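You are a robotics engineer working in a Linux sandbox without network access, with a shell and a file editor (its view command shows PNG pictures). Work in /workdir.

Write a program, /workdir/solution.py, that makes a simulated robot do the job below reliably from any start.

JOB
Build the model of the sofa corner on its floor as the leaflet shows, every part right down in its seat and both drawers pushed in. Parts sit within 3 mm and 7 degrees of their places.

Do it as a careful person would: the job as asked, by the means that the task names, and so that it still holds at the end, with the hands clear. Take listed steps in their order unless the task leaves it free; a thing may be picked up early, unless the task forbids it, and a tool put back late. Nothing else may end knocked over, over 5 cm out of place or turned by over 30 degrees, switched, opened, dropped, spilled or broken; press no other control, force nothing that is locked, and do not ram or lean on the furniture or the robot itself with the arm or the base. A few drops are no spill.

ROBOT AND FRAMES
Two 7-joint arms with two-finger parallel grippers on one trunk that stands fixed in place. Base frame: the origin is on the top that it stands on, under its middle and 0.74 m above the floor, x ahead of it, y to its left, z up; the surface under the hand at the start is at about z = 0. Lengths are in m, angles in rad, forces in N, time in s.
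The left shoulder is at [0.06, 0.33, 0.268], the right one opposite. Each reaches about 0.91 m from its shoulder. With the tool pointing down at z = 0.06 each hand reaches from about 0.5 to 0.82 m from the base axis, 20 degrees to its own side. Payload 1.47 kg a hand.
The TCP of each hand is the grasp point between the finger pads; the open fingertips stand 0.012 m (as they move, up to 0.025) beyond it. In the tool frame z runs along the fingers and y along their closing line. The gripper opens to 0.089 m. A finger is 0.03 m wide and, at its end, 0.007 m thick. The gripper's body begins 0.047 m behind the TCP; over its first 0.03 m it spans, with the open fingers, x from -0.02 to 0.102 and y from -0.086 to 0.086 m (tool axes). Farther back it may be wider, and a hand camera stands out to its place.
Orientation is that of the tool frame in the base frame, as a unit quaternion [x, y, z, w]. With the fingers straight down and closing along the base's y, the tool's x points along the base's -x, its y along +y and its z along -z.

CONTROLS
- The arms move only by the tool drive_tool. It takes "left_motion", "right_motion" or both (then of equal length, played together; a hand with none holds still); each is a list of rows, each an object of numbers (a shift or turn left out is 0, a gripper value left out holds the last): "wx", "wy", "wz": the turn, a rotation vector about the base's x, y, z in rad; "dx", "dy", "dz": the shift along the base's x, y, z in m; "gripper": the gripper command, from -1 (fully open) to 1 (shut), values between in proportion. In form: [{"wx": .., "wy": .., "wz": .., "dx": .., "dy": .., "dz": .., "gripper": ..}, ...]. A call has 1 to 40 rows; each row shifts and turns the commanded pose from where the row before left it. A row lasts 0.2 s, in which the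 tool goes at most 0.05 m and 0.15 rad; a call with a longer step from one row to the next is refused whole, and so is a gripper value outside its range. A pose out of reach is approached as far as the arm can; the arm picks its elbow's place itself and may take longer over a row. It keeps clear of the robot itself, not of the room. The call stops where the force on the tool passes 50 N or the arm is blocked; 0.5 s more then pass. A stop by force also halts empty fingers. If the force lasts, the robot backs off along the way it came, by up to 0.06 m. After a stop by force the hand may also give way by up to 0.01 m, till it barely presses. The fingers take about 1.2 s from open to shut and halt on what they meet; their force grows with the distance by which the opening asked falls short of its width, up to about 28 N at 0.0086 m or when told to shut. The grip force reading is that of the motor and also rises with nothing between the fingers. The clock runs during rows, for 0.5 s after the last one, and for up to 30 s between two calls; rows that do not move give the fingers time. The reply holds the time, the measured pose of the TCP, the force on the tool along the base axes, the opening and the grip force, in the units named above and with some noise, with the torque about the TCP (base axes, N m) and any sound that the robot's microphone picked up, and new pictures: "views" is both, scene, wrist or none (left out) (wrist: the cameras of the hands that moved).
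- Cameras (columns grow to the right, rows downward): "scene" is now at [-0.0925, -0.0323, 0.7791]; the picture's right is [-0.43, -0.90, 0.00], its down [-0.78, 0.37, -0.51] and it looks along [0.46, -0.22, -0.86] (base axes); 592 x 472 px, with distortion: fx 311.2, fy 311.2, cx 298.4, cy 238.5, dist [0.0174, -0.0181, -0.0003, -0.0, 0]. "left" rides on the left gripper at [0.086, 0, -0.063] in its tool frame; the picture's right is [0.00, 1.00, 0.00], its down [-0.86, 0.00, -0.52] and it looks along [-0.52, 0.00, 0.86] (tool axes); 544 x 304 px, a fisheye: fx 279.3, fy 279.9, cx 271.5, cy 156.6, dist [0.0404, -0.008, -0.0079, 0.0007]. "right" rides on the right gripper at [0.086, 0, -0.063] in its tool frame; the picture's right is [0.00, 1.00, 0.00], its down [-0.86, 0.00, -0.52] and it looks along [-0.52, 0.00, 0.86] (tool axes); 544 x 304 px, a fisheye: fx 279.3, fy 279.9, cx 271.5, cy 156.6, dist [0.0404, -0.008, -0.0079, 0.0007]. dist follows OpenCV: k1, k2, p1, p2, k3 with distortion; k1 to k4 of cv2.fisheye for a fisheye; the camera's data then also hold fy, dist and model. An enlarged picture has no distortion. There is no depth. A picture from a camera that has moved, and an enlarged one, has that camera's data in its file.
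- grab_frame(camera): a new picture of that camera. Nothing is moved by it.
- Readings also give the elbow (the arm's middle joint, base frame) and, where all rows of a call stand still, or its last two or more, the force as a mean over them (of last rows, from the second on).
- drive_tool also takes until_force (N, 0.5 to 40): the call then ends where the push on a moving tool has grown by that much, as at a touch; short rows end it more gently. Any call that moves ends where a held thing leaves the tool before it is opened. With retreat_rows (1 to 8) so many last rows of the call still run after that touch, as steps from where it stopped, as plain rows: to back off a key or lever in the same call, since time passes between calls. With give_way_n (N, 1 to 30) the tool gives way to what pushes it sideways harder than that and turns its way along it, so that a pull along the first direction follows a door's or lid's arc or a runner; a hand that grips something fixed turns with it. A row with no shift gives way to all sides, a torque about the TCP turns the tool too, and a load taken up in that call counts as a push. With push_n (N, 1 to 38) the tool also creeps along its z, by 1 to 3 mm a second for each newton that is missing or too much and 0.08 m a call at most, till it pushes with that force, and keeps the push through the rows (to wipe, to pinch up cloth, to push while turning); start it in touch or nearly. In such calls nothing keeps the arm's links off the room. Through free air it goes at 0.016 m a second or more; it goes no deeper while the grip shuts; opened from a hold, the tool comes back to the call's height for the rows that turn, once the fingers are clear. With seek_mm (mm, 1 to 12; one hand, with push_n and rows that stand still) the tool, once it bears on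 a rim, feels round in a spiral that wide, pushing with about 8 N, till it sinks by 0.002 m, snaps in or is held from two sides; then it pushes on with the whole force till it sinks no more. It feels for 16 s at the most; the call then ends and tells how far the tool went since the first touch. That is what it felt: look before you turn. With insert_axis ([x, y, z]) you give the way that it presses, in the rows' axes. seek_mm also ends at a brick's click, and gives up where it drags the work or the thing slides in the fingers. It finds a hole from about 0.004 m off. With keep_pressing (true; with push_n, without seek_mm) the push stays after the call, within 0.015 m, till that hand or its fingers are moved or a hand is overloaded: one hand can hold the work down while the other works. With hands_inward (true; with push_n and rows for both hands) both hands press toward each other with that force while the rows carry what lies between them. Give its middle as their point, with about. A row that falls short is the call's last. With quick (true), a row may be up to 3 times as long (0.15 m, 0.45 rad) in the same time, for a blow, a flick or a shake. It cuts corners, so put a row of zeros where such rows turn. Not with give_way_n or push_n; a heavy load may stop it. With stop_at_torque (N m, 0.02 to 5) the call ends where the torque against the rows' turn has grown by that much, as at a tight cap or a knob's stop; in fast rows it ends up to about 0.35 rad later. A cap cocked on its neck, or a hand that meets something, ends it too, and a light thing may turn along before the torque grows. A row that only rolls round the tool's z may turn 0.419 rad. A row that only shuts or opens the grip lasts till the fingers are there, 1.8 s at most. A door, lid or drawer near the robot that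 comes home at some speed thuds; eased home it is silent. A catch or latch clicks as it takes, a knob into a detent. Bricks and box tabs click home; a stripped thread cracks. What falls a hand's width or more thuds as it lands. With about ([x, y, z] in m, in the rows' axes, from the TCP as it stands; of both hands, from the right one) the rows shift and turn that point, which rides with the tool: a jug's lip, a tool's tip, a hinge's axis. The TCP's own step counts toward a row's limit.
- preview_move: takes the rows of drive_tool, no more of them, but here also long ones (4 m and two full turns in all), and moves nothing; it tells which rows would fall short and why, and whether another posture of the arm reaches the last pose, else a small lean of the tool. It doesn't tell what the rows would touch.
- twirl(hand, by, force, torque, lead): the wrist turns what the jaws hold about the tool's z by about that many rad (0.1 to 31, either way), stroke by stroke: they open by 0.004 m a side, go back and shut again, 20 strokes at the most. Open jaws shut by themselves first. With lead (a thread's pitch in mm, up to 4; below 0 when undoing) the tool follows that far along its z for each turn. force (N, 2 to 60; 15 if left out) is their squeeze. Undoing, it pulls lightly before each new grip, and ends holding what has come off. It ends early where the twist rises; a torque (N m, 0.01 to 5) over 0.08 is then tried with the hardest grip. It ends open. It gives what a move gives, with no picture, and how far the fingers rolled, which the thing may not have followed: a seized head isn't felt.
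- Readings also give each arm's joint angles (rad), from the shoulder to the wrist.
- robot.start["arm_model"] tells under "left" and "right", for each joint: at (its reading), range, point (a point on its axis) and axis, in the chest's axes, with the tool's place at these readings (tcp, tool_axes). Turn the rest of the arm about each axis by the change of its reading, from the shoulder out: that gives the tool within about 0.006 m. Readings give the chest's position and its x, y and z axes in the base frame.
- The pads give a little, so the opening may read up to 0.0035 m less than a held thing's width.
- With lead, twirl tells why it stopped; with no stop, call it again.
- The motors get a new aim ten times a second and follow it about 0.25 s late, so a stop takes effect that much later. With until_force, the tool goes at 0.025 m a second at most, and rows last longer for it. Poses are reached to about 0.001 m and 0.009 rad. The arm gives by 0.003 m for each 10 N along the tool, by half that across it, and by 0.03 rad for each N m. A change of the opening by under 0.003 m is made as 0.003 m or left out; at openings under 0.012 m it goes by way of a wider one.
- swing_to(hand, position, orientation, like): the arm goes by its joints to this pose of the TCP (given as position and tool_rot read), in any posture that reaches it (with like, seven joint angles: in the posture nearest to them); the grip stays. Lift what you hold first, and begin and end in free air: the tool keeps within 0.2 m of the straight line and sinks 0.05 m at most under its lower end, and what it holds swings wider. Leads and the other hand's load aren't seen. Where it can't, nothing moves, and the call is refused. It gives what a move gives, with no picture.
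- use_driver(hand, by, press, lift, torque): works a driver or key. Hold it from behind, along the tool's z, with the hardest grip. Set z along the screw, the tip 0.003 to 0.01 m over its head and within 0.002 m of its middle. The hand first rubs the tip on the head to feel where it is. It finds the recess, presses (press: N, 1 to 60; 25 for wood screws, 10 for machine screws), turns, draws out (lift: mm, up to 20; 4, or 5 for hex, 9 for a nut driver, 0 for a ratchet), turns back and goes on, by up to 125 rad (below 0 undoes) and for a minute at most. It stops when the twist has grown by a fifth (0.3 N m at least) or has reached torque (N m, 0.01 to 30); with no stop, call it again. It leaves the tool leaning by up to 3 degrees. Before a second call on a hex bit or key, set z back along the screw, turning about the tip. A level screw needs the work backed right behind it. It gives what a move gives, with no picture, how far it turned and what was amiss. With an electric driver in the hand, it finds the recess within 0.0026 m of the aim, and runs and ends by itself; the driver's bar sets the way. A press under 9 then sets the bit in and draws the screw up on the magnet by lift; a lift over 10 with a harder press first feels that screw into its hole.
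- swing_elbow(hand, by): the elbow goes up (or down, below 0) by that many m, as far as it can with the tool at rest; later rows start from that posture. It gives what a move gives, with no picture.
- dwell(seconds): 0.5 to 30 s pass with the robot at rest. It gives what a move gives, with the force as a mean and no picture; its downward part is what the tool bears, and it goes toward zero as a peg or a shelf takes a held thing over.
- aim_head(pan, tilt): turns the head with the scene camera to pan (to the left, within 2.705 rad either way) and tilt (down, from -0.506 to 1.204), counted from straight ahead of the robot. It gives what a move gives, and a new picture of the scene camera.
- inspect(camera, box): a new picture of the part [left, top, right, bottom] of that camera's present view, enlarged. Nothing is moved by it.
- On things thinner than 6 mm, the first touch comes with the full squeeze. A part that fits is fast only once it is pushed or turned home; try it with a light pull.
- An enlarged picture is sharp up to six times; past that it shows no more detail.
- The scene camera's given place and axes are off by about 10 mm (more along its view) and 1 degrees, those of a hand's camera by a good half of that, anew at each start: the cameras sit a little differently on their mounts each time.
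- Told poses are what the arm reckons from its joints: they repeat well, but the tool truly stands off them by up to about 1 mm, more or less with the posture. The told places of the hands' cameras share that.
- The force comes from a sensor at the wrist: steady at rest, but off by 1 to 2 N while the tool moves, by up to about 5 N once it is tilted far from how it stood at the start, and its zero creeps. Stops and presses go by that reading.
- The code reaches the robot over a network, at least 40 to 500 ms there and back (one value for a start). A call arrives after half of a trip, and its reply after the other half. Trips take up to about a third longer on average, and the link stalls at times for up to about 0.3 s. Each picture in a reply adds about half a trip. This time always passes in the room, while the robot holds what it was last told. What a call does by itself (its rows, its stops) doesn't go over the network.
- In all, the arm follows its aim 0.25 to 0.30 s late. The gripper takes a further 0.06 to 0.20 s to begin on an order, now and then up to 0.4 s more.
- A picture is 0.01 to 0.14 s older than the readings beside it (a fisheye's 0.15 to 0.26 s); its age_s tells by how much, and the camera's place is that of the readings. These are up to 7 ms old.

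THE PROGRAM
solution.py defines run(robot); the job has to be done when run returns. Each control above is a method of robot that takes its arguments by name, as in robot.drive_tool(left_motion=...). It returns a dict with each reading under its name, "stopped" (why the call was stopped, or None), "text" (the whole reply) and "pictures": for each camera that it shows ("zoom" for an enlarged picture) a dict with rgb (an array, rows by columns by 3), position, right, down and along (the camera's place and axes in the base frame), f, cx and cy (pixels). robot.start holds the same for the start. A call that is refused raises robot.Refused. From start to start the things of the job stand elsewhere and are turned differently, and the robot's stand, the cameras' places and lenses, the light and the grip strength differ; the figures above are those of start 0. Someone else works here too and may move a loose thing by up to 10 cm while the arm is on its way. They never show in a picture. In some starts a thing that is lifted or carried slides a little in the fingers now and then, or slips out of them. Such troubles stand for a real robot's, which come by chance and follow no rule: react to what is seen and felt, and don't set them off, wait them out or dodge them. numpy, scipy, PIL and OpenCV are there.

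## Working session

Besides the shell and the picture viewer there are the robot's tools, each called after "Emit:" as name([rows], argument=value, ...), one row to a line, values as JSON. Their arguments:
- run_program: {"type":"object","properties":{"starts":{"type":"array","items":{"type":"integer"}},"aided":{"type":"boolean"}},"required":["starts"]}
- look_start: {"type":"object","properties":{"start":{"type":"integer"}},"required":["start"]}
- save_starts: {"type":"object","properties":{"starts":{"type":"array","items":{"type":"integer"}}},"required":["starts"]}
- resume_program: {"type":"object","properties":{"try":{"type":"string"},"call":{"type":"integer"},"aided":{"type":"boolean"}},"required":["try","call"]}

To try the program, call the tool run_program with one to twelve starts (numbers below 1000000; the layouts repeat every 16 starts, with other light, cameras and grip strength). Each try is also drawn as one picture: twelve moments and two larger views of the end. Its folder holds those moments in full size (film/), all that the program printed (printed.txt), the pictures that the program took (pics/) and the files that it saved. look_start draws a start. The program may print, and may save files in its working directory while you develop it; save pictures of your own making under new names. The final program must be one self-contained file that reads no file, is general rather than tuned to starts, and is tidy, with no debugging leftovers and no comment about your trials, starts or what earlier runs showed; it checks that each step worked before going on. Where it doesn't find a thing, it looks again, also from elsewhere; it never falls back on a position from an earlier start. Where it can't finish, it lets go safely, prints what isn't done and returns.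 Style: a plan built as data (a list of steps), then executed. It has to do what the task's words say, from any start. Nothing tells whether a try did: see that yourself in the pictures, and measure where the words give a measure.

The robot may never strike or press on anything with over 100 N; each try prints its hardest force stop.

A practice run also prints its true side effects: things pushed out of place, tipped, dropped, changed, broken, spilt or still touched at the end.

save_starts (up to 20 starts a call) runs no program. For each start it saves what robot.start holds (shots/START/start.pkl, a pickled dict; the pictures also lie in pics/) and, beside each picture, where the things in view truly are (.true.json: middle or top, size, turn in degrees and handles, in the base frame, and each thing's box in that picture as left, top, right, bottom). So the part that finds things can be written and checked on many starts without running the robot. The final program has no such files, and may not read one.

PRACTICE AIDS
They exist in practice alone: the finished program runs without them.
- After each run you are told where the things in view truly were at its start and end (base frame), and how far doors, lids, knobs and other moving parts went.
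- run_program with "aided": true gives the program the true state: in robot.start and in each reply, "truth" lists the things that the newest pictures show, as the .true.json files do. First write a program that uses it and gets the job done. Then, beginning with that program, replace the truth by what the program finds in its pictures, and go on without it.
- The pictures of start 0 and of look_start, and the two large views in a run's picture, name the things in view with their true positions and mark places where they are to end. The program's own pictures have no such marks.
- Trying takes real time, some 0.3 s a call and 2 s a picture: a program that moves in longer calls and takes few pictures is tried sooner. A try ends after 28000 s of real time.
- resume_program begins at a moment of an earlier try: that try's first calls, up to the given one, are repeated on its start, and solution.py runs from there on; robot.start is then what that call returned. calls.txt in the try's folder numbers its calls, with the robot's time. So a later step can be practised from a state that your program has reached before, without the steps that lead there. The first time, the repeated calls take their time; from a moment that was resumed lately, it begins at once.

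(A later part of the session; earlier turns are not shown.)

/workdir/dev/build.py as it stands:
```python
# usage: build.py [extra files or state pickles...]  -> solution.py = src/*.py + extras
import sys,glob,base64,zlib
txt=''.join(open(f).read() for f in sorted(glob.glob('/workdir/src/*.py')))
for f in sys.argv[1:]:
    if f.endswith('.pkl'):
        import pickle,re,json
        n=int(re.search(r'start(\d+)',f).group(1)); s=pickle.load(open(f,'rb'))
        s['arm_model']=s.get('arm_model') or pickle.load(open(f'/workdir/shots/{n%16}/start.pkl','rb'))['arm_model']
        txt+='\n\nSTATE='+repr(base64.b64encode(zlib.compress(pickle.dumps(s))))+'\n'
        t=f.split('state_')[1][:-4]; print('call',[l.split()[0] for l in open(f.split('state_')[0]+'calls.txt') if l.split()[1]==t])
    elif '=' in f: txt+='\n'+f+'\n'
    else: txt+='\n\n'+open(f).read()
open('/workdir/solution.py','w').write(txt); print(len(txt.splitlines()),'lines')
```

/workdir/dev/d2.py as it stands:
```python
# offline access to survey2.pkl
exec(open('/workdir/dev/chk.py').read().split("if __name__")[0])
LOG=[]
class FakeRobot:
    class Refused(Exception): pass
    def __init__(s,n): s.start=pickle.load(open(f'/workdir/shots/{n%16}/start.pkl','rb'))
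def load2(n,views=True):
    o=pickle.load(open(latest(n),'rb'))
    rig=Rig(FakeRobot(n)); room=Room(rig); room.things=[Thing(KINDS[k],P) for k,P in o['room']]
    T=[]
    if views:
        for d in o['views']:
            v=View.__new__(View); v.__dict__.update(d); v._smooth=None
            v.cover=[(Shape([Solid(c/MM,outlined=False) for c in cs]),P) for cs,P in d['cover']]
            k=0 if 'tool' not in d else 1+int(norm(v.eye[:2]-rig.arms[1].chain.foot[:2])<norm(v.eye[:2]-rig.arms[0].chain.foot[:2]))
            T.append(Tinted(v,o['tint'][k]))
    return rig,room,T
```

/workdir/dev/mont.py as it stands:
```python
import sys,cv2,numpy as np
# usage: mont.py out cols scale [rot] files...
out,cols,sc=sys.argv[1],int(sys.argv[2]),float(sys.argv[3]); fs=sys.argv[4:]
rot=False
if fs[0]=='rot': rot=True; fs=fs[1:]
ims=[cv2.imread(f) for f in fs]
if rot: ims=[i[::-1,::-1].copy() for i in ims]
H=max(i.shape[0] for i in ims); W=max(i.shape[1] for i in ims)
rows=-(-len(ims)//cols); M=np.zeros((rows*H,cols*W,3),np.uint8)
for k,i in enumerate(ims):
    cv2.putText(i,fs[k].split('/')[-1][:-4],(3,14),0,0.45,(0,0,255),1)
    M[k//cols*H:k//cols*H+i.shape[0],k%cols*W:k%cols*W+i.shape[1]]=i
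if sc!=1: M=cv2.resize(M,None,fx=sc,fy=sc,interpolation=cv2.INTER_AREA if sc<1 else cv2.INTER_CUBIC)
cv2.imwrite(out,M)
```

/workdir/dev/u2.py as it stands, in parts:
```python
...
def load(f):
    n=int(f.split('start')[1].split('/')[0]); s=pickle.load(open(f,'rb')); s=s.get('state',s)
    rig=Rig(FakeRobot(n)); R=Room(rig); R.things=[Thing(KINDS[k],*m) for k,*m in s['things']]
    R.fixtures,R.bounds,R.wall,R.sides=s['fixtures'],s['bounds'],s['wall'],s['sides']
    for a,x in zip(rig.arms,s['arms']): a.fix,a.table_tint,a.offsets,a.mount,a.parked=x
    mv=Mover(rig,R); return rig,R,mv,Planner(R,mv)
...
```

```bash
cd /workdir; cp solution.py dev/solution_clean_051.py; rm -f pics/m.png; fs=""; for s in 70 71 72 73; do fs="$fs $(ls runs/051_start$s/pics/*.png | sort -t/ -k4 -n | tail -3)"; done; echo $fs; python dev/mont.py pics/m.png 3 0.9 rot $fs; grep -n "def unseated" -A32 src/h_survey.py
```

```text
runs/051_start70/pics/749_zoom.png runs/051_start70/pics/755_zoom.png runs/051_start70/pics/761_zoom.png runs/051_start71/pics/698_zoom.png runs/051_start71/pics/704_zoom.png runs/051_start71/pics/710_zoom.png runs/051_start72/pics/748_zoom.png runs/051_start72/pics/755_zoom.png runs/051_start72/pics/761_zoom.png runs/051_start73/pics/995_zoom.png runs/051_start73/pics/1001_zoom.png runs/051_start73/pics/1007_zoom.png
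184:    def unseated(self):
185-        """The seated parts that views of the model don't bear out."""
186-        floor, gone = self.room.floor, []
187-        views = [seen.view for x in (-0.07, 0.1) for seen in self.close_views(apply(floor.pose, (x, -0.02, 0.07)), 3, 0.24)]
188-        for thing in [thing for thing in self.room.things if thing.seated]:
189-            shape, cover = thing.kind.seated_shape, self.room.cover([thing])
190-            results = [refit_freely(thing, [view], cover, (1.5 * MM, 0.01), (2, 1.3, 1), shape)[1] for view in views]
191-            showing = [view for view, result in zip(views, results) if result.seen > 0.15]
192-            found = refit_freely(thing, showing, cover, (3 * MM, 0.03), CLOSING, shape)[0]
193-            say("review", thing.kind.name, *(f"{r.match:.2f}/{r.seen:.2f}" for r in results), (found.middle - thing.middle) * 1e3)
194-            faint = max((r.match for r in results if r.seen > 0.15), default=0) < (0.45 if thing.kind.mirrors else 0.7)
195-            if len(showing) > 1 and (faint or norm(found.middle - thing.middle) > IN_PLACE + 0.5 * MM):
196-                gone.append(thing)
197-        for view in views:
198-            show("review", view, [thing for thing in self.room.things if thing.seated])
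199-        return gone
200-
201-    def missing(self):
202-        return {kind: count - len(self.room.of(kind)) for kind, count in STOCK.items() if count > len(self.room.of(kind))}
203-
204-    def add_missing(self, tinted, fallen):
205-        for kind, count in self.missing().items():
206-            for thing in discover(kind, count, tinted, self.room, fallen):
207-                say("found", kind.name, thing.middle * 1e3, thing.pose[2, :3], yaw_of(thing.pose) / DEG, thing.info)
208-                rack = thing.pose @ inv(WINDOW.rests[0])
209-                if kind is WINDOW and abs(rack[2, 3]) < 3 * MM and rack[2, 2] > 0.99:
210-                    self.room.forget(self.room.of(WINDOW_RACK))
211-                    self.room.things.append(Thing(WINDOW_RACK, rack))
212-
213-    def survey(self):
214-        """Take the first stock, and set the leaflet's place right by the same views."""
215-        tinted, leaflet = self.views_all_round(), self.room.of(LEAFLET)[0]
216-        found, result = refit(leaflet, [seen.view for seen in tinted], (), 0.012, 3 * DEG, (8, 5, 4))
```

View /workdir/pics/m.png

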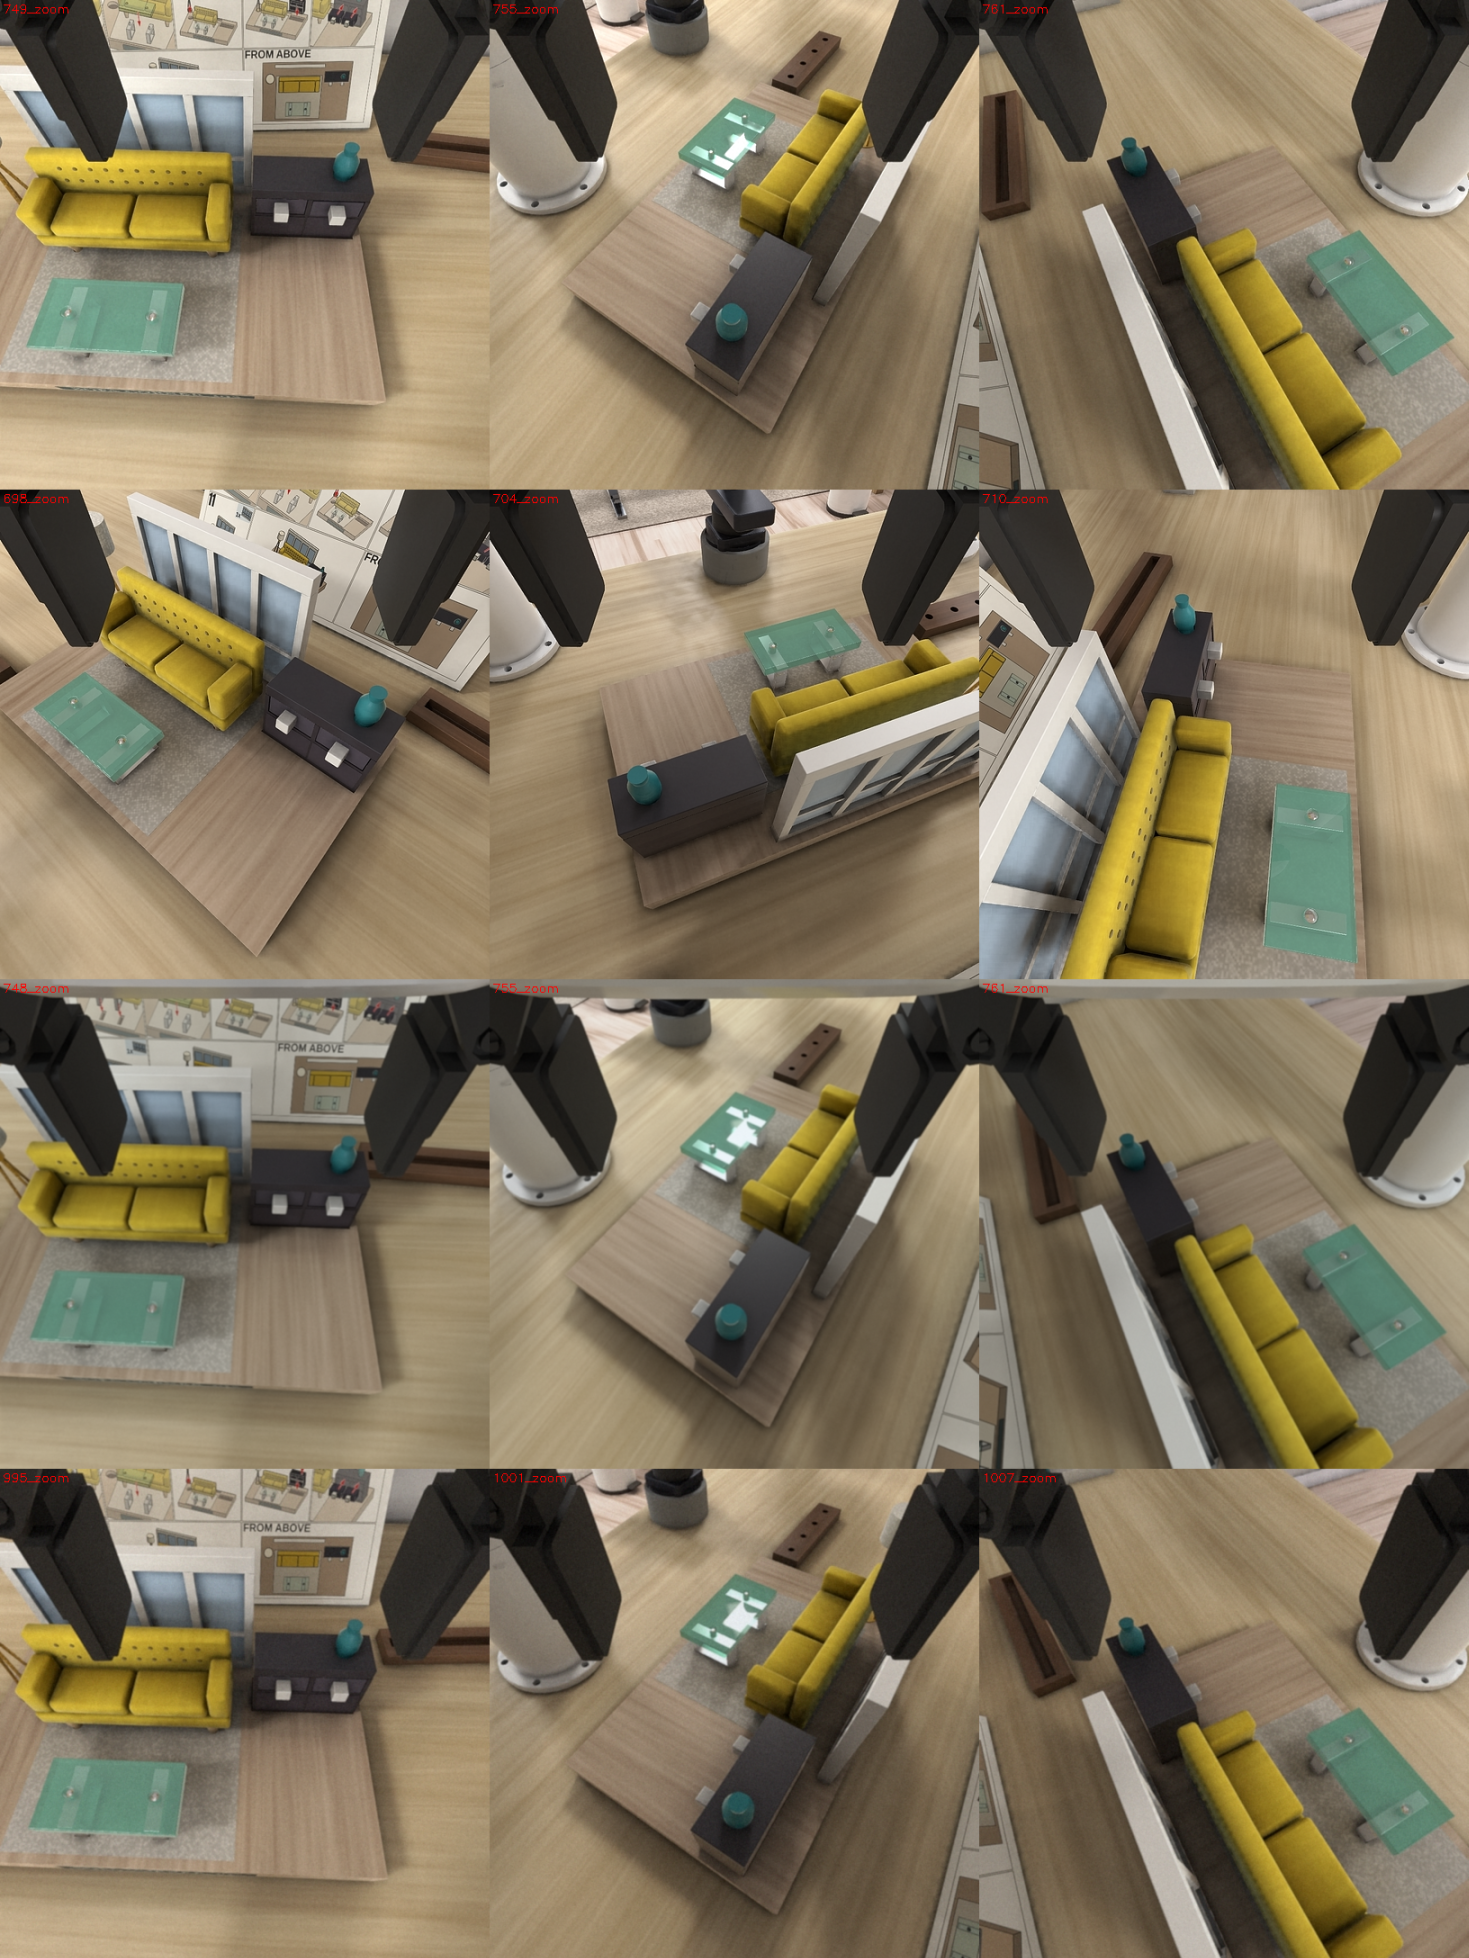

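```bash
cd /workdir; cat > dev/last.sh <<'E'
# usage: last.sh run starts...  -> pics/m.png of two of the last review pictures for each
r=$1; shift; fs=""
for s in "$@"; do fs="$fs $(ls runs/${r}_start$s/pics/*.png | sort -t/ -k4 -n | tail -3 | head -2)"; done
rm -f pics/m.png; python dev/mont.py pics/m.png 4 0.72 rot $fs
E
bash dev/last.sh 051 75 76 77 78 79 80 81
```

```text
(no output)
```

View /workdir/pics/m.png

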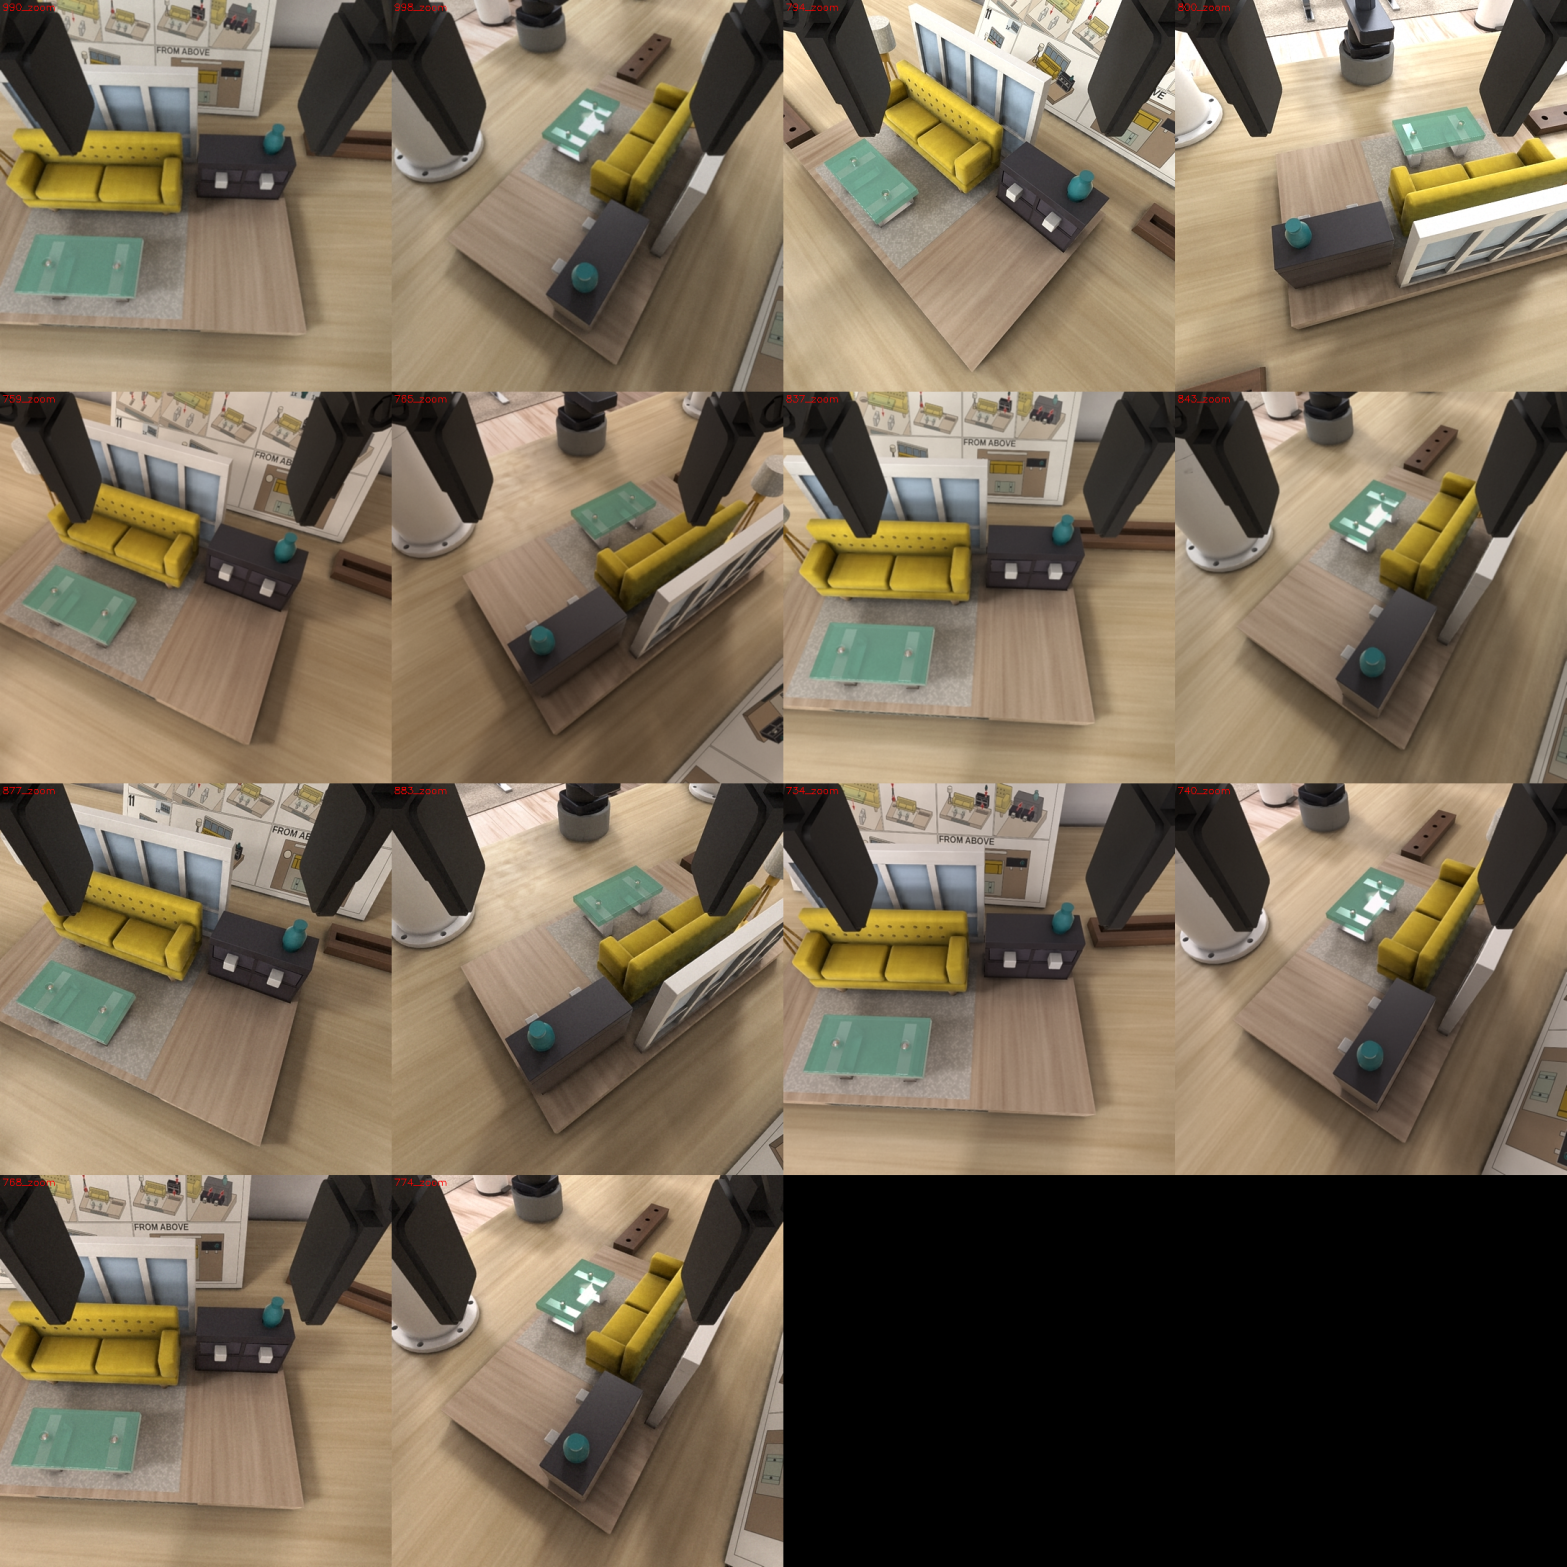

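```bash
cd /workdir; python dev/build.py dev/x7.py; ls dev/*.py; cat dev/sh.py | head -40
```

```text
2761 lines
dev/base.py
dev/build.py
dev/chk.py
dev/clean.py
dev/d2.py
dev/data.py
dev/dims.py
dev/ed.py
dev/gn.py
dev/kin.py
dev/lib.py
dev/mkset.py
dev/mont.py
dev/names.py
dev/p1.py
dev/p2.py
dev/p3.py
dev/p4.py
dev/p5.py
dev/pm.py
dev/q1.py
dev/q10.py
dev/q2.py
dev/q3.py
dev/q4.py
dev/q5.py
dev/q6.py
dev/q7.py
dev/q8.py
dev/q9.py
dev/r1.py
dev/r2.py
dev/r3.py
dev/r4.py
dev/r5.py
dev/r6.py
dev/r7.py
dev/r8.py
dev/s1.py
dev/s10.py
dev/s11.py
dev/s12.py
dev/s13.py
dev/s14.py
dev/s15.py
dev/s2.py
dev/s3.py
dev/s4.py
dev/s5.py
dev/s6.py
dev/s7.py
dev/s8.py
dev/s9.py
dev/sh.py
dev/solution_clean_051.py
dev/stat.py
dev/stat2.py
dev/stat3.py
dev/stat4.py
dev/t1.py
dev/t10.py
dev/t11.py
dev/t12.py
dev/t2.py
dev/t3.py
dev/t3b.py
dev/t4.py
dev/t5.py
dev/t6.py
dev/t7.py
dev/t8.py
dev/t9.py
dev/u1.py
dev/u2.py
dev/u3.py
dev/u4.py
dev/u5.py
dev/u6.py
dev/v1.py
dev/v2.py
dev/v3.py
dev/v4.py
dev/v5.py
dev/v6.py
dev/v7.py
dev/vis.py
dev/w1.py
dev/w2.py
dev/w3.py
dev/x1.py
dev/x10.py
dev/x11.py
dev/x12.py
dev/x13.py
dev/x14.py
dev/x15.py
dev/x2.py
dev/x3.py
dev/x4.py
dev/x5.py
dev/x6.py
dev/x7.py
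dev/x8.py
dev/x9.py
dev/y1.py
dev/y2.py
dev/y3.py
dev/y4.py
dev/y5.py
dev/y6.py
dev/y7.py
dev/y8.py
dev/z1.py
dev/z2.py
dev/z3.py
# load debug shots
exec(open('/workdir/dev/d2.py').read())
def shot(f):
    o=pickle.load(open(f,'rb')); d=o['view']
    v=View.__new__(View); v.__dict__.update(d); v._smooth=None
    v.cover=[(Shape([Solid(c/MM,outlined=False) for c in cs]),P) for cs,P in d['cover']]
    return v,[Thing(KINDS[k],P) for k,P in o['things']],[Thing(KINDS[k],P) for k,P in o['room']]
def shots(run,pat): return sorted(glob.glob(f'/workdir/runs/{run}/s*{pat}*.pkl'))
```

Emit:
run_program(starts=[74])

```text
start 74: the program ran to its end; ended at 1814 s after 1073 calls; force stops 0; side effects: none; picture: runs/052_start74/film.png
truly, at the start (base frame, m): model sofa leg middle [0.063, -0.155, 0.02], turned 144.0 degrees; model sofa leg middle [0.151, -0.295, 0.006], turned 125.0 degrees; model sofa leg middle [0.421, 0.041, 0.02], turned 147.0 degrees; model sofa leg middle [0.108, 0.111, 0.02], turned 60.0 degrees; model sofa base middle [0.34, 0.08, 0.012], turned -92.0 degrees; model seat pad middle [0.445, 0.187, 0.007], turned -106.0 degrees; model armrest middle [0.347, 0.23, 0.016], turned 27.0 degrees; model seat pad middle [0.475, -0.251, 0.007], turned -67.0 degrees; model armrest middle [0.171, 0.205, 0.016], turned 137.0 degrees; model sofa back middle [0.479, 0.024, 0.025], turned 80.0 degrees; model table trestle middle [0.115, -0.404, 0.025], turned -94.0 degrees; model table trestle middle [0.194, -0.55, 0.025], turned -78.0 degrees; model table top middle [0.297, -0.508, 0.005], turned -97.0 degrees; model lamp stand middle [0.409, -0.779, 0.056], turned 57.0 degrees; model sideboard middle [0.1, -0.571, 0.039], turned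 70.0 degrees; model drawer middle [0.295, -0.66, 0.01], turned -57.0 degrees
truly, at the end (base frame, m): model sofa leg middle [0.357, -0.154, 0.039], turned -111.0 degrees; model sofa leg middle [0.324, -0.286, 0.039], turned 30.0 degrees; model sofa leg middle [0.323, -0.154, 0.039], turned 131.0 degrees; model sofa leg middle [0.357, -0.286, 0.039], turned -15.0 degrees; model sofa base middle [0.341, -0.22, 0.064], turned -90.0 degrees; model seat pad middle [0.333, -0.188, 0.075], turned -90.0 degrees; model armrest middle [0.333, -0.145, 0.084], turned -90.0 degrees; model seat pad middle [0.332, -0.254, 0.075], turned -90.0 degrees; model armrest middle [0.333, -0.295, 0.084], turned 90.0 degrees; model sofa back middle [0.363, -0.221, 0.093], turned -90.0 degrees; model table trestle middle [0.246, -0.252, 0.045], turned 90.0 degrees; model table trestle middle [0.246, -0.188, 0.045], turned 90.0 degrees; model table top middle [0.247, -0.219, 0.067], turned -90.0 degrees; model lamp stand middle [0.362, -0.099, 0.076], turned 132.0 degrees; model lampshade middle [0.363, -0.099, 0.134], turned -87.0 degrees; model sideboard middle [0.367, -0.372, 0.059], turned -90.0 degrees
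left 5 [0.55 0.54 0.38 0.23 0.26]
right 4 [0.28 0.28 0.31 0.7 ]
front right leg: the leg has been moved.
front right leg: the leg can't be taken as it was seen.
On the way with the leg: the left arm was stopped: stopped in row 12 (left hand): the held thing left the tool; the commanded pose is now the measured one.
front right leg: the leg slipped out of the fingers.
right trestle: the trestle is not clearly seen in its seat.
On the way with the sideboard: the right arm was stopped: stopped in row 4 (right hand): the held thing left the tool; the commanded pose is now the measured one.
sideboard: the sideboard slipped out of the fingers.
On the way with the drawer: the right arm was stopped: stopped in row 8 (right hand): the held thing left the tool; the commanded pose is now the measured one.
left drawer: the drawer slipped out of the fingers.
left drawer: the drawer has been moved.
931 s
The model is built.
```

```bash
cd /workdir; grep -n "^==" runs/052_start74/log.txt | grep -i "trestle\|table"; grep -n -A12 "== left trestle" runs/052_start74/log.txt | head -16; grep -n -A3 "== right trestle" runs/052_start74/log.txt | head; awk '$1>=545 && $1<=660 {printf "%s:%s:%s ", $1,$2,substr($4,1,3)}' runs/051_start74/calls.txt; cat dev/x13.py dev/x14.py; cat dev/d2.py
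```

```text
158:== left trestle t 1034.30 556
167:== right trestle t 1066.20 572
173:== right trestle t 1103.80 593
186:== right trestle t 1144.30 610
190:== table top t 1175.00 633
203:== table top t 1251.70 658
158:== left trestle t 1034.30 556
159-seat R trestle from [ 194. -549.   25.] w12 t-0/-0 m9/9 h[0, 0, 29] so22 to [ 246.19 -187.73   20.  ] [0. 0. 1.]
160-look trestle [ 0.79 -0.8   0.  ] 0.40 0.83 1.00
161-grip 12.00 12.00 [-0.54 -0.12 -0.01  1.94 -7.19 -2.1 ] 0.42 0.89 0.77
162-held trestle [-0.09  0.07 -0.1   0.59 -0.06  0.55] 0.90
163-floor [ 0.19 -0.76  0.03 -0.34  0.17 -0.82] [0.18 0.2  0.2 ] 0.82 0.28
164-insert False short 0.09 off [ 1.01  0.26  0.09 -2.73 -2.79 -4.44] [-1.3 -0.6  4.6]
165-floor [-0.01 -0.84  0.37 -0.56 -0.03  0.67] [0.16 0.19 0.22] 0.80 0.26
166-after [ 0.12  0.5  -0.73 -7.61 -2.4  -4.3 ] 0.94 0.91
167-== right trestle t 1066.20 572
168-set down R trestle from [ 115. -403.   25.] w12 t-30/-30 m9/9 h[0, -28, 30] so14 to [430.  60.   0.] [0. 0. 1.]
169-look trestle [-0.68 -1.08  0.  ] 0.81 0.85 1.00
170-grip 12.00 12.00 [ 0.34  0.06  0.12 -0.04 -1.16  0.56] 0.42 0.88 0.61
167:== right trestle t 1066.20 572
168-set down R trestle from [ 115. -403.   25.] w12 t-30/-30 m9/9 h[0, -28, 30] so14 to [430.  60.   0.] [0. 0. 1.]
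169-look trestle [-0.68 -1.08  0.  ] 0.81 0.85 1.00
170-grip 12.00 12.00 [ 0.34  0.06  0.12 -0.04 -1.16  0.56] 0.42 0.88 0.61
--
173:== right trestle t 1103.80 593
174-seat L trestle from [430.  60.  25.] w48 t0/0 m9/5 h[0, 0, 17] so22 to [ 246.11 -251.73   20.  ] [0. 0. 1.]
175-look trestle [1.26 0.96 0.  ] 0.12 0.89 1.00
176-grip 48.00 48.00 [-0.03 -0.07 -0.16  0.49 -6.16 -1.42] -0.32 0.85 0.86
--
545:880.0:pre 546:883.6:dri 547:884.9:swi 548:885.0:pre 549:888.5:dri 550:888.5:ins 551:888.9:pre 552:892.3:dri 553:894.1:swi 554:894.2:pre 555:897.2:dri 556:897.3:ins 557:897.7:pre 558:900.7:dri 559:903.7:swi 560:903.9:pre 561:907.7:dri 562:907.8:ins 563:921.2:pre 564:924.2:dri 565:927.8:swi 566:928.0:pre 567:936.6:dri 568:939.9:dri 569:939.9:ins 570:940.2:pre 571:943.1:dri 572:945.6:swi 573:945.8:pre 574:948.2:dri 575:948.2:ins 576:948.5:pre 577:949.7:dri 578:952.5:swi 579:952.7:pre 580:955.1:dri 581:955.2:ins 582:955.4:pre 583:956.7:dri 584:959.9:swi 585:960.0:pre 586:968.6:dri 587:971.9:dri 588:971.9:ins 589:972.3:pre 590:980.9:dri 591:984.1:dri 592:989.1:swi 593:989.2:pre 594:991.9:dri 595:991.9:ins 596:992.3:pre 597:995.1:dri 598:997.8:swi 599:998.1:pre 600:1000.7:dri 601:1000.8:ins 602:1010.6:pre 603:1013.3:dri 604:1016.4:swi 605:1016.6:pre 606:1016.7:pre 607:1016.7:pre 608:1016.8:pre 609:1016.9:pre 610:1016.9:pre 611:1028.1:swi 612:1028.3:pre 613:1028.4:pre 614:1028.5:pre 615:1028.5:pre 616:1028.6:pre 617:1028.7:pre 618:1040.7:swi 619:1040.9:pre 620:1040.9:pre 621:1041.0:pre 622:1041.1:pre 623:1041.1:pre 624:1041.2:pre 625:1053.9:swi 626:1054.1:pre 627:1054.2:pre 628:1054.2:pre 629:1054.3:pre 630:1054.3:pre 631:1054.4:pre 632:1065.0:swi 633:1065.1:pre 634:1065.2:pre 635:1065.2:pre 636:1065.3:pre 637:1065.4:pre 638:1065.4:pre 639:1083.0:swi 640:1083.2:pre 641:1086.6:dri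 642:1086.7:ins 643:1087.1:pre 644:1090.5:dri 645:1093.1:swi 646:1093.2:pre 647:1096.6:dri 648:1096.7:ins 649:1097.2:pre 650:1100.6:dri 651:1102.7:swi 652:1102.9:pre 653:1105.7:dri 654:1105.8:ins 655:1118.2:pre 656:1121.0:dri 657:1125.5:swi 658:1125.7:pre 659:1134.3:dri 660:1137.5:dri # do only the first COUNT undone steps, then stop
def build(b):
    b.get_ready()
    for _ in range(COUNT):
        if not b.undone: break
        step=b.undone[0]; b.planner.begin()
        while b.undone[:1]==[step]: b.attempt(step)
Builder.build=build
PLAN[:]=[s for s in PLAN if s.kind in (SIDEBOARD,VASE,DRAWER)]
# offline access to survey2.pkl
exec(open('/workdir/dev/chk.py').read().split("if __name__")[0])
LOG=[]
class FakeRobot:
    class Refused(Exception): pass
    def __init__(s,n): s.start=pickle.load(open(f'/workdir/shots/{n%16}/start.pkl','rb'))
def load2(n,views=True):
    o=pickle.load(open(latest(n),'rb'))
    rig=Rig(FakeRobot(n)); room=Room(rig); room.things=[Thing(KINDS[k],P) for k,P in o['room']]
    T=[]
    if views:
        for d in o['views']:
            v=View.__new__(View); v.__dict__.update(d); v._smooth=None
            v.cover=[(Shape([Solid(c/MM,outlined=False) for c in cs]),P) for cs,P in d['cover']]
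            k=0 if 'tool' not in d else 1+int(norm(v.eye[:2]-rig.arms[1].chain.foot[:2])<norm(v.eye[:2]-rig.arms[0].chain.foot[:2]))
            T.append(Tinted(v,o['tint'][k]))
    return rig,room,T
```

```bash
cd /workdir; mkdir -p st/start74; python - <<'E'
import pickle,numpy as np
s=pickle.load(open('runs/052_start74/state_1066.2.pkl','rb'))
for i,t in enumerate(s['things']): print(i,t[0],(t[1][:3,3]*1e3).round(),t[2:])
i=[i for i,t in enumerate(s['things']) if t[0]=='trestle' and not t[2]][0]
P=s['things'][i][1]; P[:3,3]=(0.15,-0.39,0.03); s['lost']=[i]
pickle.dump(s,open('st/start74/state_1016.4.pkl','wb'))
E
cp runs/051_start74/calls.txt st/start74/; python dev/build.py dev/x7.py dev/x13.py st/start74/state_1016.4.pkl COUNT=1
```

```text
0 floor [ 340. -220.    0.] (False, False, False)
1 leaflet [ 531. -250.    0.] (False, False, False)
2 window [ 461. -568.    7.] (False, False, False)
3 window rack [ 461. -568.    0.] (False, False, False)
4 base [ 340. -220.   52.] (True, False, False)
5 back [ 361. -220.   68.] (True, False, False)
6 sideboard [ 100. -570.   -0.] (False, False, False)
7 leg rack [219.  45.   0.] (False, False, False)
8 table top [ 297. -508.   -0.] (False, False, False)
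9 pad [ 332. -187.   68.] (True, False, False)
10 pad [ 332. -253.   68.] (True, False, False)
11 armrest [ 332. -145.   68.] (True, False, False)
12 armrest [ 332. -295.   68.] (True, False, False)
13 drawer [ 376. -699.    0.] (False, False, False)
14 drawer [ 294. -660.    0.] (False, False, False)
15 lamp stand [ 408. -779.   -0.] (False, False, False)
16 vase [ 212. -594.    0.] (False, False, False)
17 lampshade [ 140. -706.   -0.] (False, False, False)
18 trestle [ 246. -188.   20.] (True, False, False)
19 trestle [ 115. -403.    0.] (False, False, False)
20 leg [ 357. -154.   20.] (True, False, False)
21 leg [ 357. -286.   20.] (True, False, False)
22 leg [ 323. -154.   20.] (True, False, False)
23 leg [ 323. -286.   20.] (True, False, True)
call ['604']
2776 lines
```

Emit:
resume_program(try="051_start74", call=604)

```text
start 74: the program ran to its end; ended at 1842 s after 411 calls; force stops 0; side effects: none; picture: runs/053_start74/film.png
truly, at the start (base frame, m): model sofa leg middle [0.063, -0.155, 0.02], turned 144.0 degrees; model sofa leg middle [0.151, -0.295, 0.006], turned 125.0 degrees; model sofa leg middle [0.421, 0.041, 0.02], turned 147.0 degrees; model sofa leg middle [0.108, 0.111, 0.02], turned 60.0 degrees; model sofa base middle [0.34, 0.08, 0.012], turned -92.0 degrees; model seat pad middle [0.445, 0.187, 0.007], turned -106.0 degrees; model armrest middle [0.347, 0.23, 0.016], turned 27.0 degrees; model seat pad middle [0.475, -0.251, 0.007], turned -67.0 degrees; model armrest middle [0.171, 0.205, 0.016], turned 137.0 degrees; model sofa back middle [0.479, 0.024, 0.025], turned 80.0 degrees; model table trestle middle [0.115, -0.404, 0.025], turned -94.0 degrees; model table trestle middle [0.194, -0.55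, 0.025], turned -78.0 degrees; model table top middle [0.297, -0.508, 0.005], turned -97.0 degrees; model lamp stand middle [0.409, -0.779, 0.056], turned 57.0 degrees; model sideboard middle [0.1, -0.571, 0.039], turned 70.0 degrees; model drawer middle [0.295, -0.66, 0.01], turned -57.0 degrees
truly, at the end (base frame, m): model sofa leg middle [0.323, -0.286, 0.039], turned 90.0 degrees; model sofa leg middle [0.323, -0.154, 0.039], turned 129.0 degrees; model sofa base middle [0.341, -0.221, 0.064], turned -90.0 degrees; model seat pad middle [0.333, -0.188, 0.075], turned -90.0 degrees; model armrest middle [0.333, -0.146, 0.084], turned 90.0 degrees; model seat pad middle [0.332, -0.253, 0.075], turned -90.0 degrees; model armrest middle [0.333, -0.296, 0.084], turned 90.0 degrees; model sofa back middle [0.362, -0.222, 0.093], turned -90.0 degrees; model table trestle middle [0.247, -0.252, 0.045], turned 90.0 degrees; model table trestle middle [0.246, -0.188, 0.045], turned 90.0 degrees; model table top middle [0.297, -0.508, 0.005], turned -97.0 degrees; model lamp stand middle [0.409, -0.779, 0.056], turned 57.0 degrees; model lampshade middle [0.141, -0.706, 0.014], turned 153.0 degrees; model sideboard middle [0.1, -0.571, 0.039], turned 70.0 degrees; model drawer middle [0.295, -0.66, 0.01], turned -57.0 degrees; model drawer middle [0.376, -0.699, 0.01], turned -71.0 degrees
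right trestle: the trestle can't be taken as it was seen.
right trestle: the trestle can't be taken as it was seen.
right trestle: the trestle can't be taken as it was seen.
right trestle: the trestle may have toppled.
right trestle: the trestle is not clearly seen in its seat.
685 s
Not done: table top, lamp stand, lampshade, sideboard, vase, left drawer, right drawer, window.
```

```bash
cd /workdir; cut -c1-260 runs/053_start74/log.txt | head -90; awk '$1>=455 && $1<=545 {printf "%s:%s:%s ", $1,$2,substr($4,1,3)}' runs/051_start74/calls.txt
```

```text
== right trestle t 1011.80 225
found trestle [ 111.57 -403.33   24.  ] [0. 1. 0.] -86.72 ([0.56, 0.68, 0.69], 0.78)
== right trestle t 1039.20 245
None None to None None
TROUBLE the trestle can't be taken as it was seen
== right trestle t 1039.20 254
found trestle [ 111.59 -403.21   24.  ] [0. 1. 0.] -88.51 ([0.65, 0.48, 0.62], 0.74)
== right trestle t 1084.80 277
review base 0.99/0.35 0.99/0.34 0.99/0.14 0.99/0.45 0.99/0.39 0.98/0.28 [ 0.71 -1.01 -0.16]
review back 0.94/0.67 0.98/1.00 0.61/0.96 0.94/0.64 0.48/0.85 0.65/0.84 [ 1.11 -1.88  0.19]
review pad 0.83/1.00 0.92/0.50 0.92/0.66 0.93/0.81 0.99/0.44 0.93/0.63 [ 0.96 -0.73 -0.64]
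review pad 0.90/1.00 0.97/0.50 0.80/0.75 0.93/0.84 0.99/0.40 0.94/0.63 [ 0.46 -0.51 -0.56]
review armrest 0.93/0.74 1.00/0.44 0.90/1.00 0.90/0.73 0.99/0.44 0.99/0.34 [ 1.05 -0.7  -0.66]
review armrest 0.82/1.00 0.99/0.46 0.99/0.47 0.68/1.00 0.94/0.78 0.99/0.49 [ 1.5  -0.44 -0.54]
review trestle 0.67/0.79 0.83/0.77 0.75/0.83 0.68/0.82 0.63/0.83 0.89/0.93 [-0.55 -0.51  0.49]
review leg 0.00/0.00 0.00/0.00 0.00/0.00 0.00/0.00 0.00/0.00 0.00/0.00 [0. 0. 0.]
review leg 0.00/0.00 0.00/0.00 0.00/0.00 0.00/0.00 0.00/0.00 0.00/0.00 [0. 0. 0.]
review leg 0.00/0.00 0.00/0.00 0.00/0.00 0.00/0.00 0.00/0.00 0.00/0.00 [0. 0. 0.]
review leg 0.00/0.00 0.00/0.00 0.00/0.00 0.00/0.00 0.00/0.00 0.00/0.00 [0. 0. 0.]
== right trestle t 1173.80 306
None None to None None
TROUBLE the trestle can't be taken as it was seen
== right trestle t 1173.80 327
found trestle [ 111.35 -403.29   24.  ] [0. 1. 0.] -88.28 ([0.46, 0.64, 0.63, 0.53, 0.0], 0.74)
== right trestle t 1288.60 400
review base 0.99/0.35 0.99/0.34 0.99/0.14 0.99/0.45 0.99/0.38 0.98/0.28 [ 0.7  -0.97 -0.15]
review back 0.94/0.67 0.98/1.00 0.72/0.96 0.94/0.65 0.48/0.84 0.99/0.84 [ 1.1 -1.9  0.2]
review pad 0.84/1.00 0.90/0.50 0.90/0.66 0.91/0.81 0.99/0.44 0.84/0.62 [ 0.93 -0.75 -0.74]
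review pad 0.90/1.00 0.99/0.50 0.93/0.75 0.93/0.84 0.99/0.40 0.96/0.63 [ 0.45 -0.53 -0.58]
review armrest 0.90/0.74 1.00/0.44 0.88/1.00 0.92/0.73 0.99/0.42 0.99/0.34 [ 1.04 -0.72 -0.63]
review armrest 0.84/1.00 0.99/0.46 0.96/0.49 0.68/1.00 0.91/0.78 0.99/0.49 [ 1.49 -0.43 -0.52]
review trestle 0.65/0.79 0.80/0.77 0.72/0.83 0.70/0.82 0.62/0.83 0.90/0.93 [-0.48 -0.48  0.52]
review leg 0.00/0.00 0.00/0.00 0.00/0.00 0.00/0.00 0.00/0.00 0.00/0.00 [0. 0. 0.]
review leg 0.00/0.00 0.00/0.00 0.00/0.00 0.00/0.00 0.00/0.00 0.00/0.00 [0. 0. 0.]
review leg 0.00/0.00 0.00/0.00 0.00/0.00 0.00/0.00 0.00/0.00 0.00/0.00 [0. 0. 0.]
review leg 0.00/0.00 0.00/0.00 0.00/0.00 0.00/0.00 0.00/0.00 0.00/0.00 [0. 0. 0.]
== right trestle t 1407.20 435
None None to None None
TROUBLE the trestle can't be taken as it was seen
== right trestle t 1407.20 454
found trestle [ 119.76 -403.06   24.  ] [0. 1. 0.] 91.94 ([0.48, 0.66, 0.54], 0.62)
== right trestle t 1457.90 475
review base 0.99/0.35 0.99/0.34 0.99/0.14 0.99/0.45 0.99/0.38 0.98/0.28 [ 0.69 -1.   -0.1 ]
review back 0.94/0.69 0.98/1.00 0.65/0.96 0.94/0.64 0.49/0.84 0.99/0.83 [ 1.08 -1.89  0.24]
review pad 0.88/1.00 0.92/0.50 0.90/0.66 0.89/0.81 0.99/0.44 0.93/0.63 [ 0.92 -0.66 -0.62]
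review pad 0.91/1.00 0.97/0.50 0.83/0.75 0.92/0.84 0.99/0.40 0.94/0.63 [ 0.44 -0.47 -0.54]
review armrest 0.90/0.74 1.00/0.44 0.90/1.00 0.92/0.73 0.99/0.42 0.99/0.34 [ 0.98 -0.67 -0.74]
review armrest 0.81/1.00 0.99/0.46 0.99/0.49 0.70/1.00 0.92/0.78 0.99/0.49 [ 1.48 -0.5  -0.54]
review trestle 0.63/0.79 0.81/0.77 0.72/0.83 0.70/0.82 0.62/0.83 0.87/0.92 [-0.53 -0.48  0.5 ]
review leg 0.00/0.00 0.00/0.00 0.00/0.00 0.00/0.00 0.00/0.00 0.00/0.00 [0. 0. 0.]
review leg 0.00/0.00 0.00/0.00 0.00/0.00 0.00/0.00 0.00/0.00 0.00/0.00 [0. 0. 0.]
review leg 0.00/0.00 0.00/0.00 0.00/0.00 0.00/0.00 0.00/0.00 0.00/0.00 [0. 0. 0.]
review leg 0.00/0.00 0.00/0.00 0.00/0.00 0.00/0.00 0.00/0.00 0.00/0.00 [0. 0. 0.]
== right trestle t 1545.40 503
set down R trestle from [ 120. -403.   24.] w12 t-30/60 m9/9 h[0, 7, 46] so14 to [490. 180.   0.] [0. 0. 1.]
look trestle [-0.09 -0.51  0.  ] 1.03 0.80 1.00
grip 12.00 12.00 [-0.32 -0.31 -0.1   1.   -0.48 -0.14] 0.42 0.76 0.54
held trestle [-0.01  0.19  0.03 -0.08 -0.59  3.23] 0.52 [3.14 0.43] 0.65 [  1.43 -49.12] 0.60
set down [-0.19 -0.05  8.75 -2.48  0.18 -8.55]
TROUBLE the trestle may have toppled
== right trestle t 1597.00 540
found trestle [458.96 182.24   6.  ] [-1.  0.  0.] -8.17 ([0.8, 0.74, 0.82], 0.81)
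== right trestle t 1632.60 563
set down L trestle from [459. 182.   6.] w48 t-30/60 m9/9 h[-7, 0, 24] so14 to [460. 210.   0.] [0. 0. 1.]
look trestle [-0.11  0.38  0.  ] 0.11 0.82 1.00
grip 48.00 48.00 [-0.37 -0.1   0.08  0.4   1.65 -0.52] -0.32 0.97 0.93
held trestle [ 0.13  0.01  0.04 -0.22 -0.52 -2.36] 0.90
set down [ 0.24 -0.9  -0.06  0.5  -5.49 -3.44]
== right trestle t 1686.00 596
seat L trestle from [460. 210.  25.] w48 t0/0 m9/5 h[0, 0, 17] so22 to [ 246.11 -251.73   20.  ] [0. 0. 1.]
look trestle [-0.18 -0.98  0.  ] -0.32 0.87 1.00
grip 48.00 48.00 [ 0.1   0.    0.   -1.28 -1.09  1.69] -0.36 0.86 0.86
held trestle [-0.04 -0.09  0.04  0.03 -2.18  0.01] 0.80 [ 0.14 -2.08] 0.80 [  0.26 -11.58] 0.82
floor [-0.38  0.5   0.18 -0.1   0.45  3.7 ] [0.2  0.21 0.41] 0.93 0.13
insert False short -0.36 off [ 0.23  0.2  -0.36 -1.    1.15 -1.39] [-0.4  1.4  3.7]
floor [-0.79 -0.07  0.18 -0.52  0.5   4.09] [0.19 0.16 0.34] 0.80 0.25
after [-0.08  0.38 -0.71 -3.8   5.23 -0.71] 0.71 0.84
TROUBLE the trestle is not clearly seen in its seat
== right trestle t 1718.20 612
faint lamp stand [ 408. -779.   56.] [0.21]
at seat trestle [  0.64  -0.39   0.37 -15.84   1.64   2.79] 0.78 0.83
caught [  0.54  -0.8    0.44 -16.71   4.72   3.63] 0.78
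floor pose [ 340.15 -219.84    0.  ] -90.07
455:743.0:dri 456:744.2:dri 457:745.3:dri 458:746.5:dri 459:746.6:ins 460:748.2:pre 461:749.6:dri 462:753.3:swi 463:756.9:swi 464:757.1:pre 465:760.3:dri 466:760.4:ins 467:760.5:ins 468:760.7:pre 469:761.5:dri 470:764.0:dri 471:765.4:dri 472:765.4:ins 473:765.7:pre 474:771.1:dri 475:771.1:ins 476:772.1:dri 477:774.7:dri 478:774.8:ins 479:776.3:dri 480:779.4:dri 481:780.7:dri 482:781.7:dri 483:782.9:dri 484:783.0:ins 485:784.4:pre 486:786.0:dri 487:790.4:swi 488:795.6:swi 489:795.8:pre 490:798.8:dri 491:798.9:ins 492:799.0:ins 493:799.2:pre 494:800.0:dri 495:802.4:dri 496:803.8:dri 497:803.9:ins 498:804.1:pre 499:810.8:dri 500:810.8:ins 501:811.8:dri 502:814.4:dri 503:814.4:ins 504:816.0:dri 505:819.1:dri 506:820.3:dri 507:821.4:dri 508:822.6:dri 509:822.6:ins 510:824.7:pre 511:827.6:dri 512:830.3:swi 513:830.5:pre 514:833.7:dri 515:833.8:ins 516:834.0:ins 517:834.1:pre 518:835.0:dri 519:837.6:dri 520:839.0:dri 521:839.1:ins 522:839.3:pre 523:846.1:dri 524:846.2:ins 525:847.9:dri 526:850.9:dri 527:852.2:dri 528:853.2:dri 529:854.4:dri 530:854.5:ins 531:862.0:pre 532:865.2:dri 533:868.1:swi 534:868.5:pre 535:872.5:dri 536:872.5:ins 537:872.7:ins 538:872.9:pre 539:873.7:dri 540:876.3:dri 541:877.7:dri 542:877.8:ins 543:878.0:pre 544:879.5:dri 545:880.0:pre 
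```

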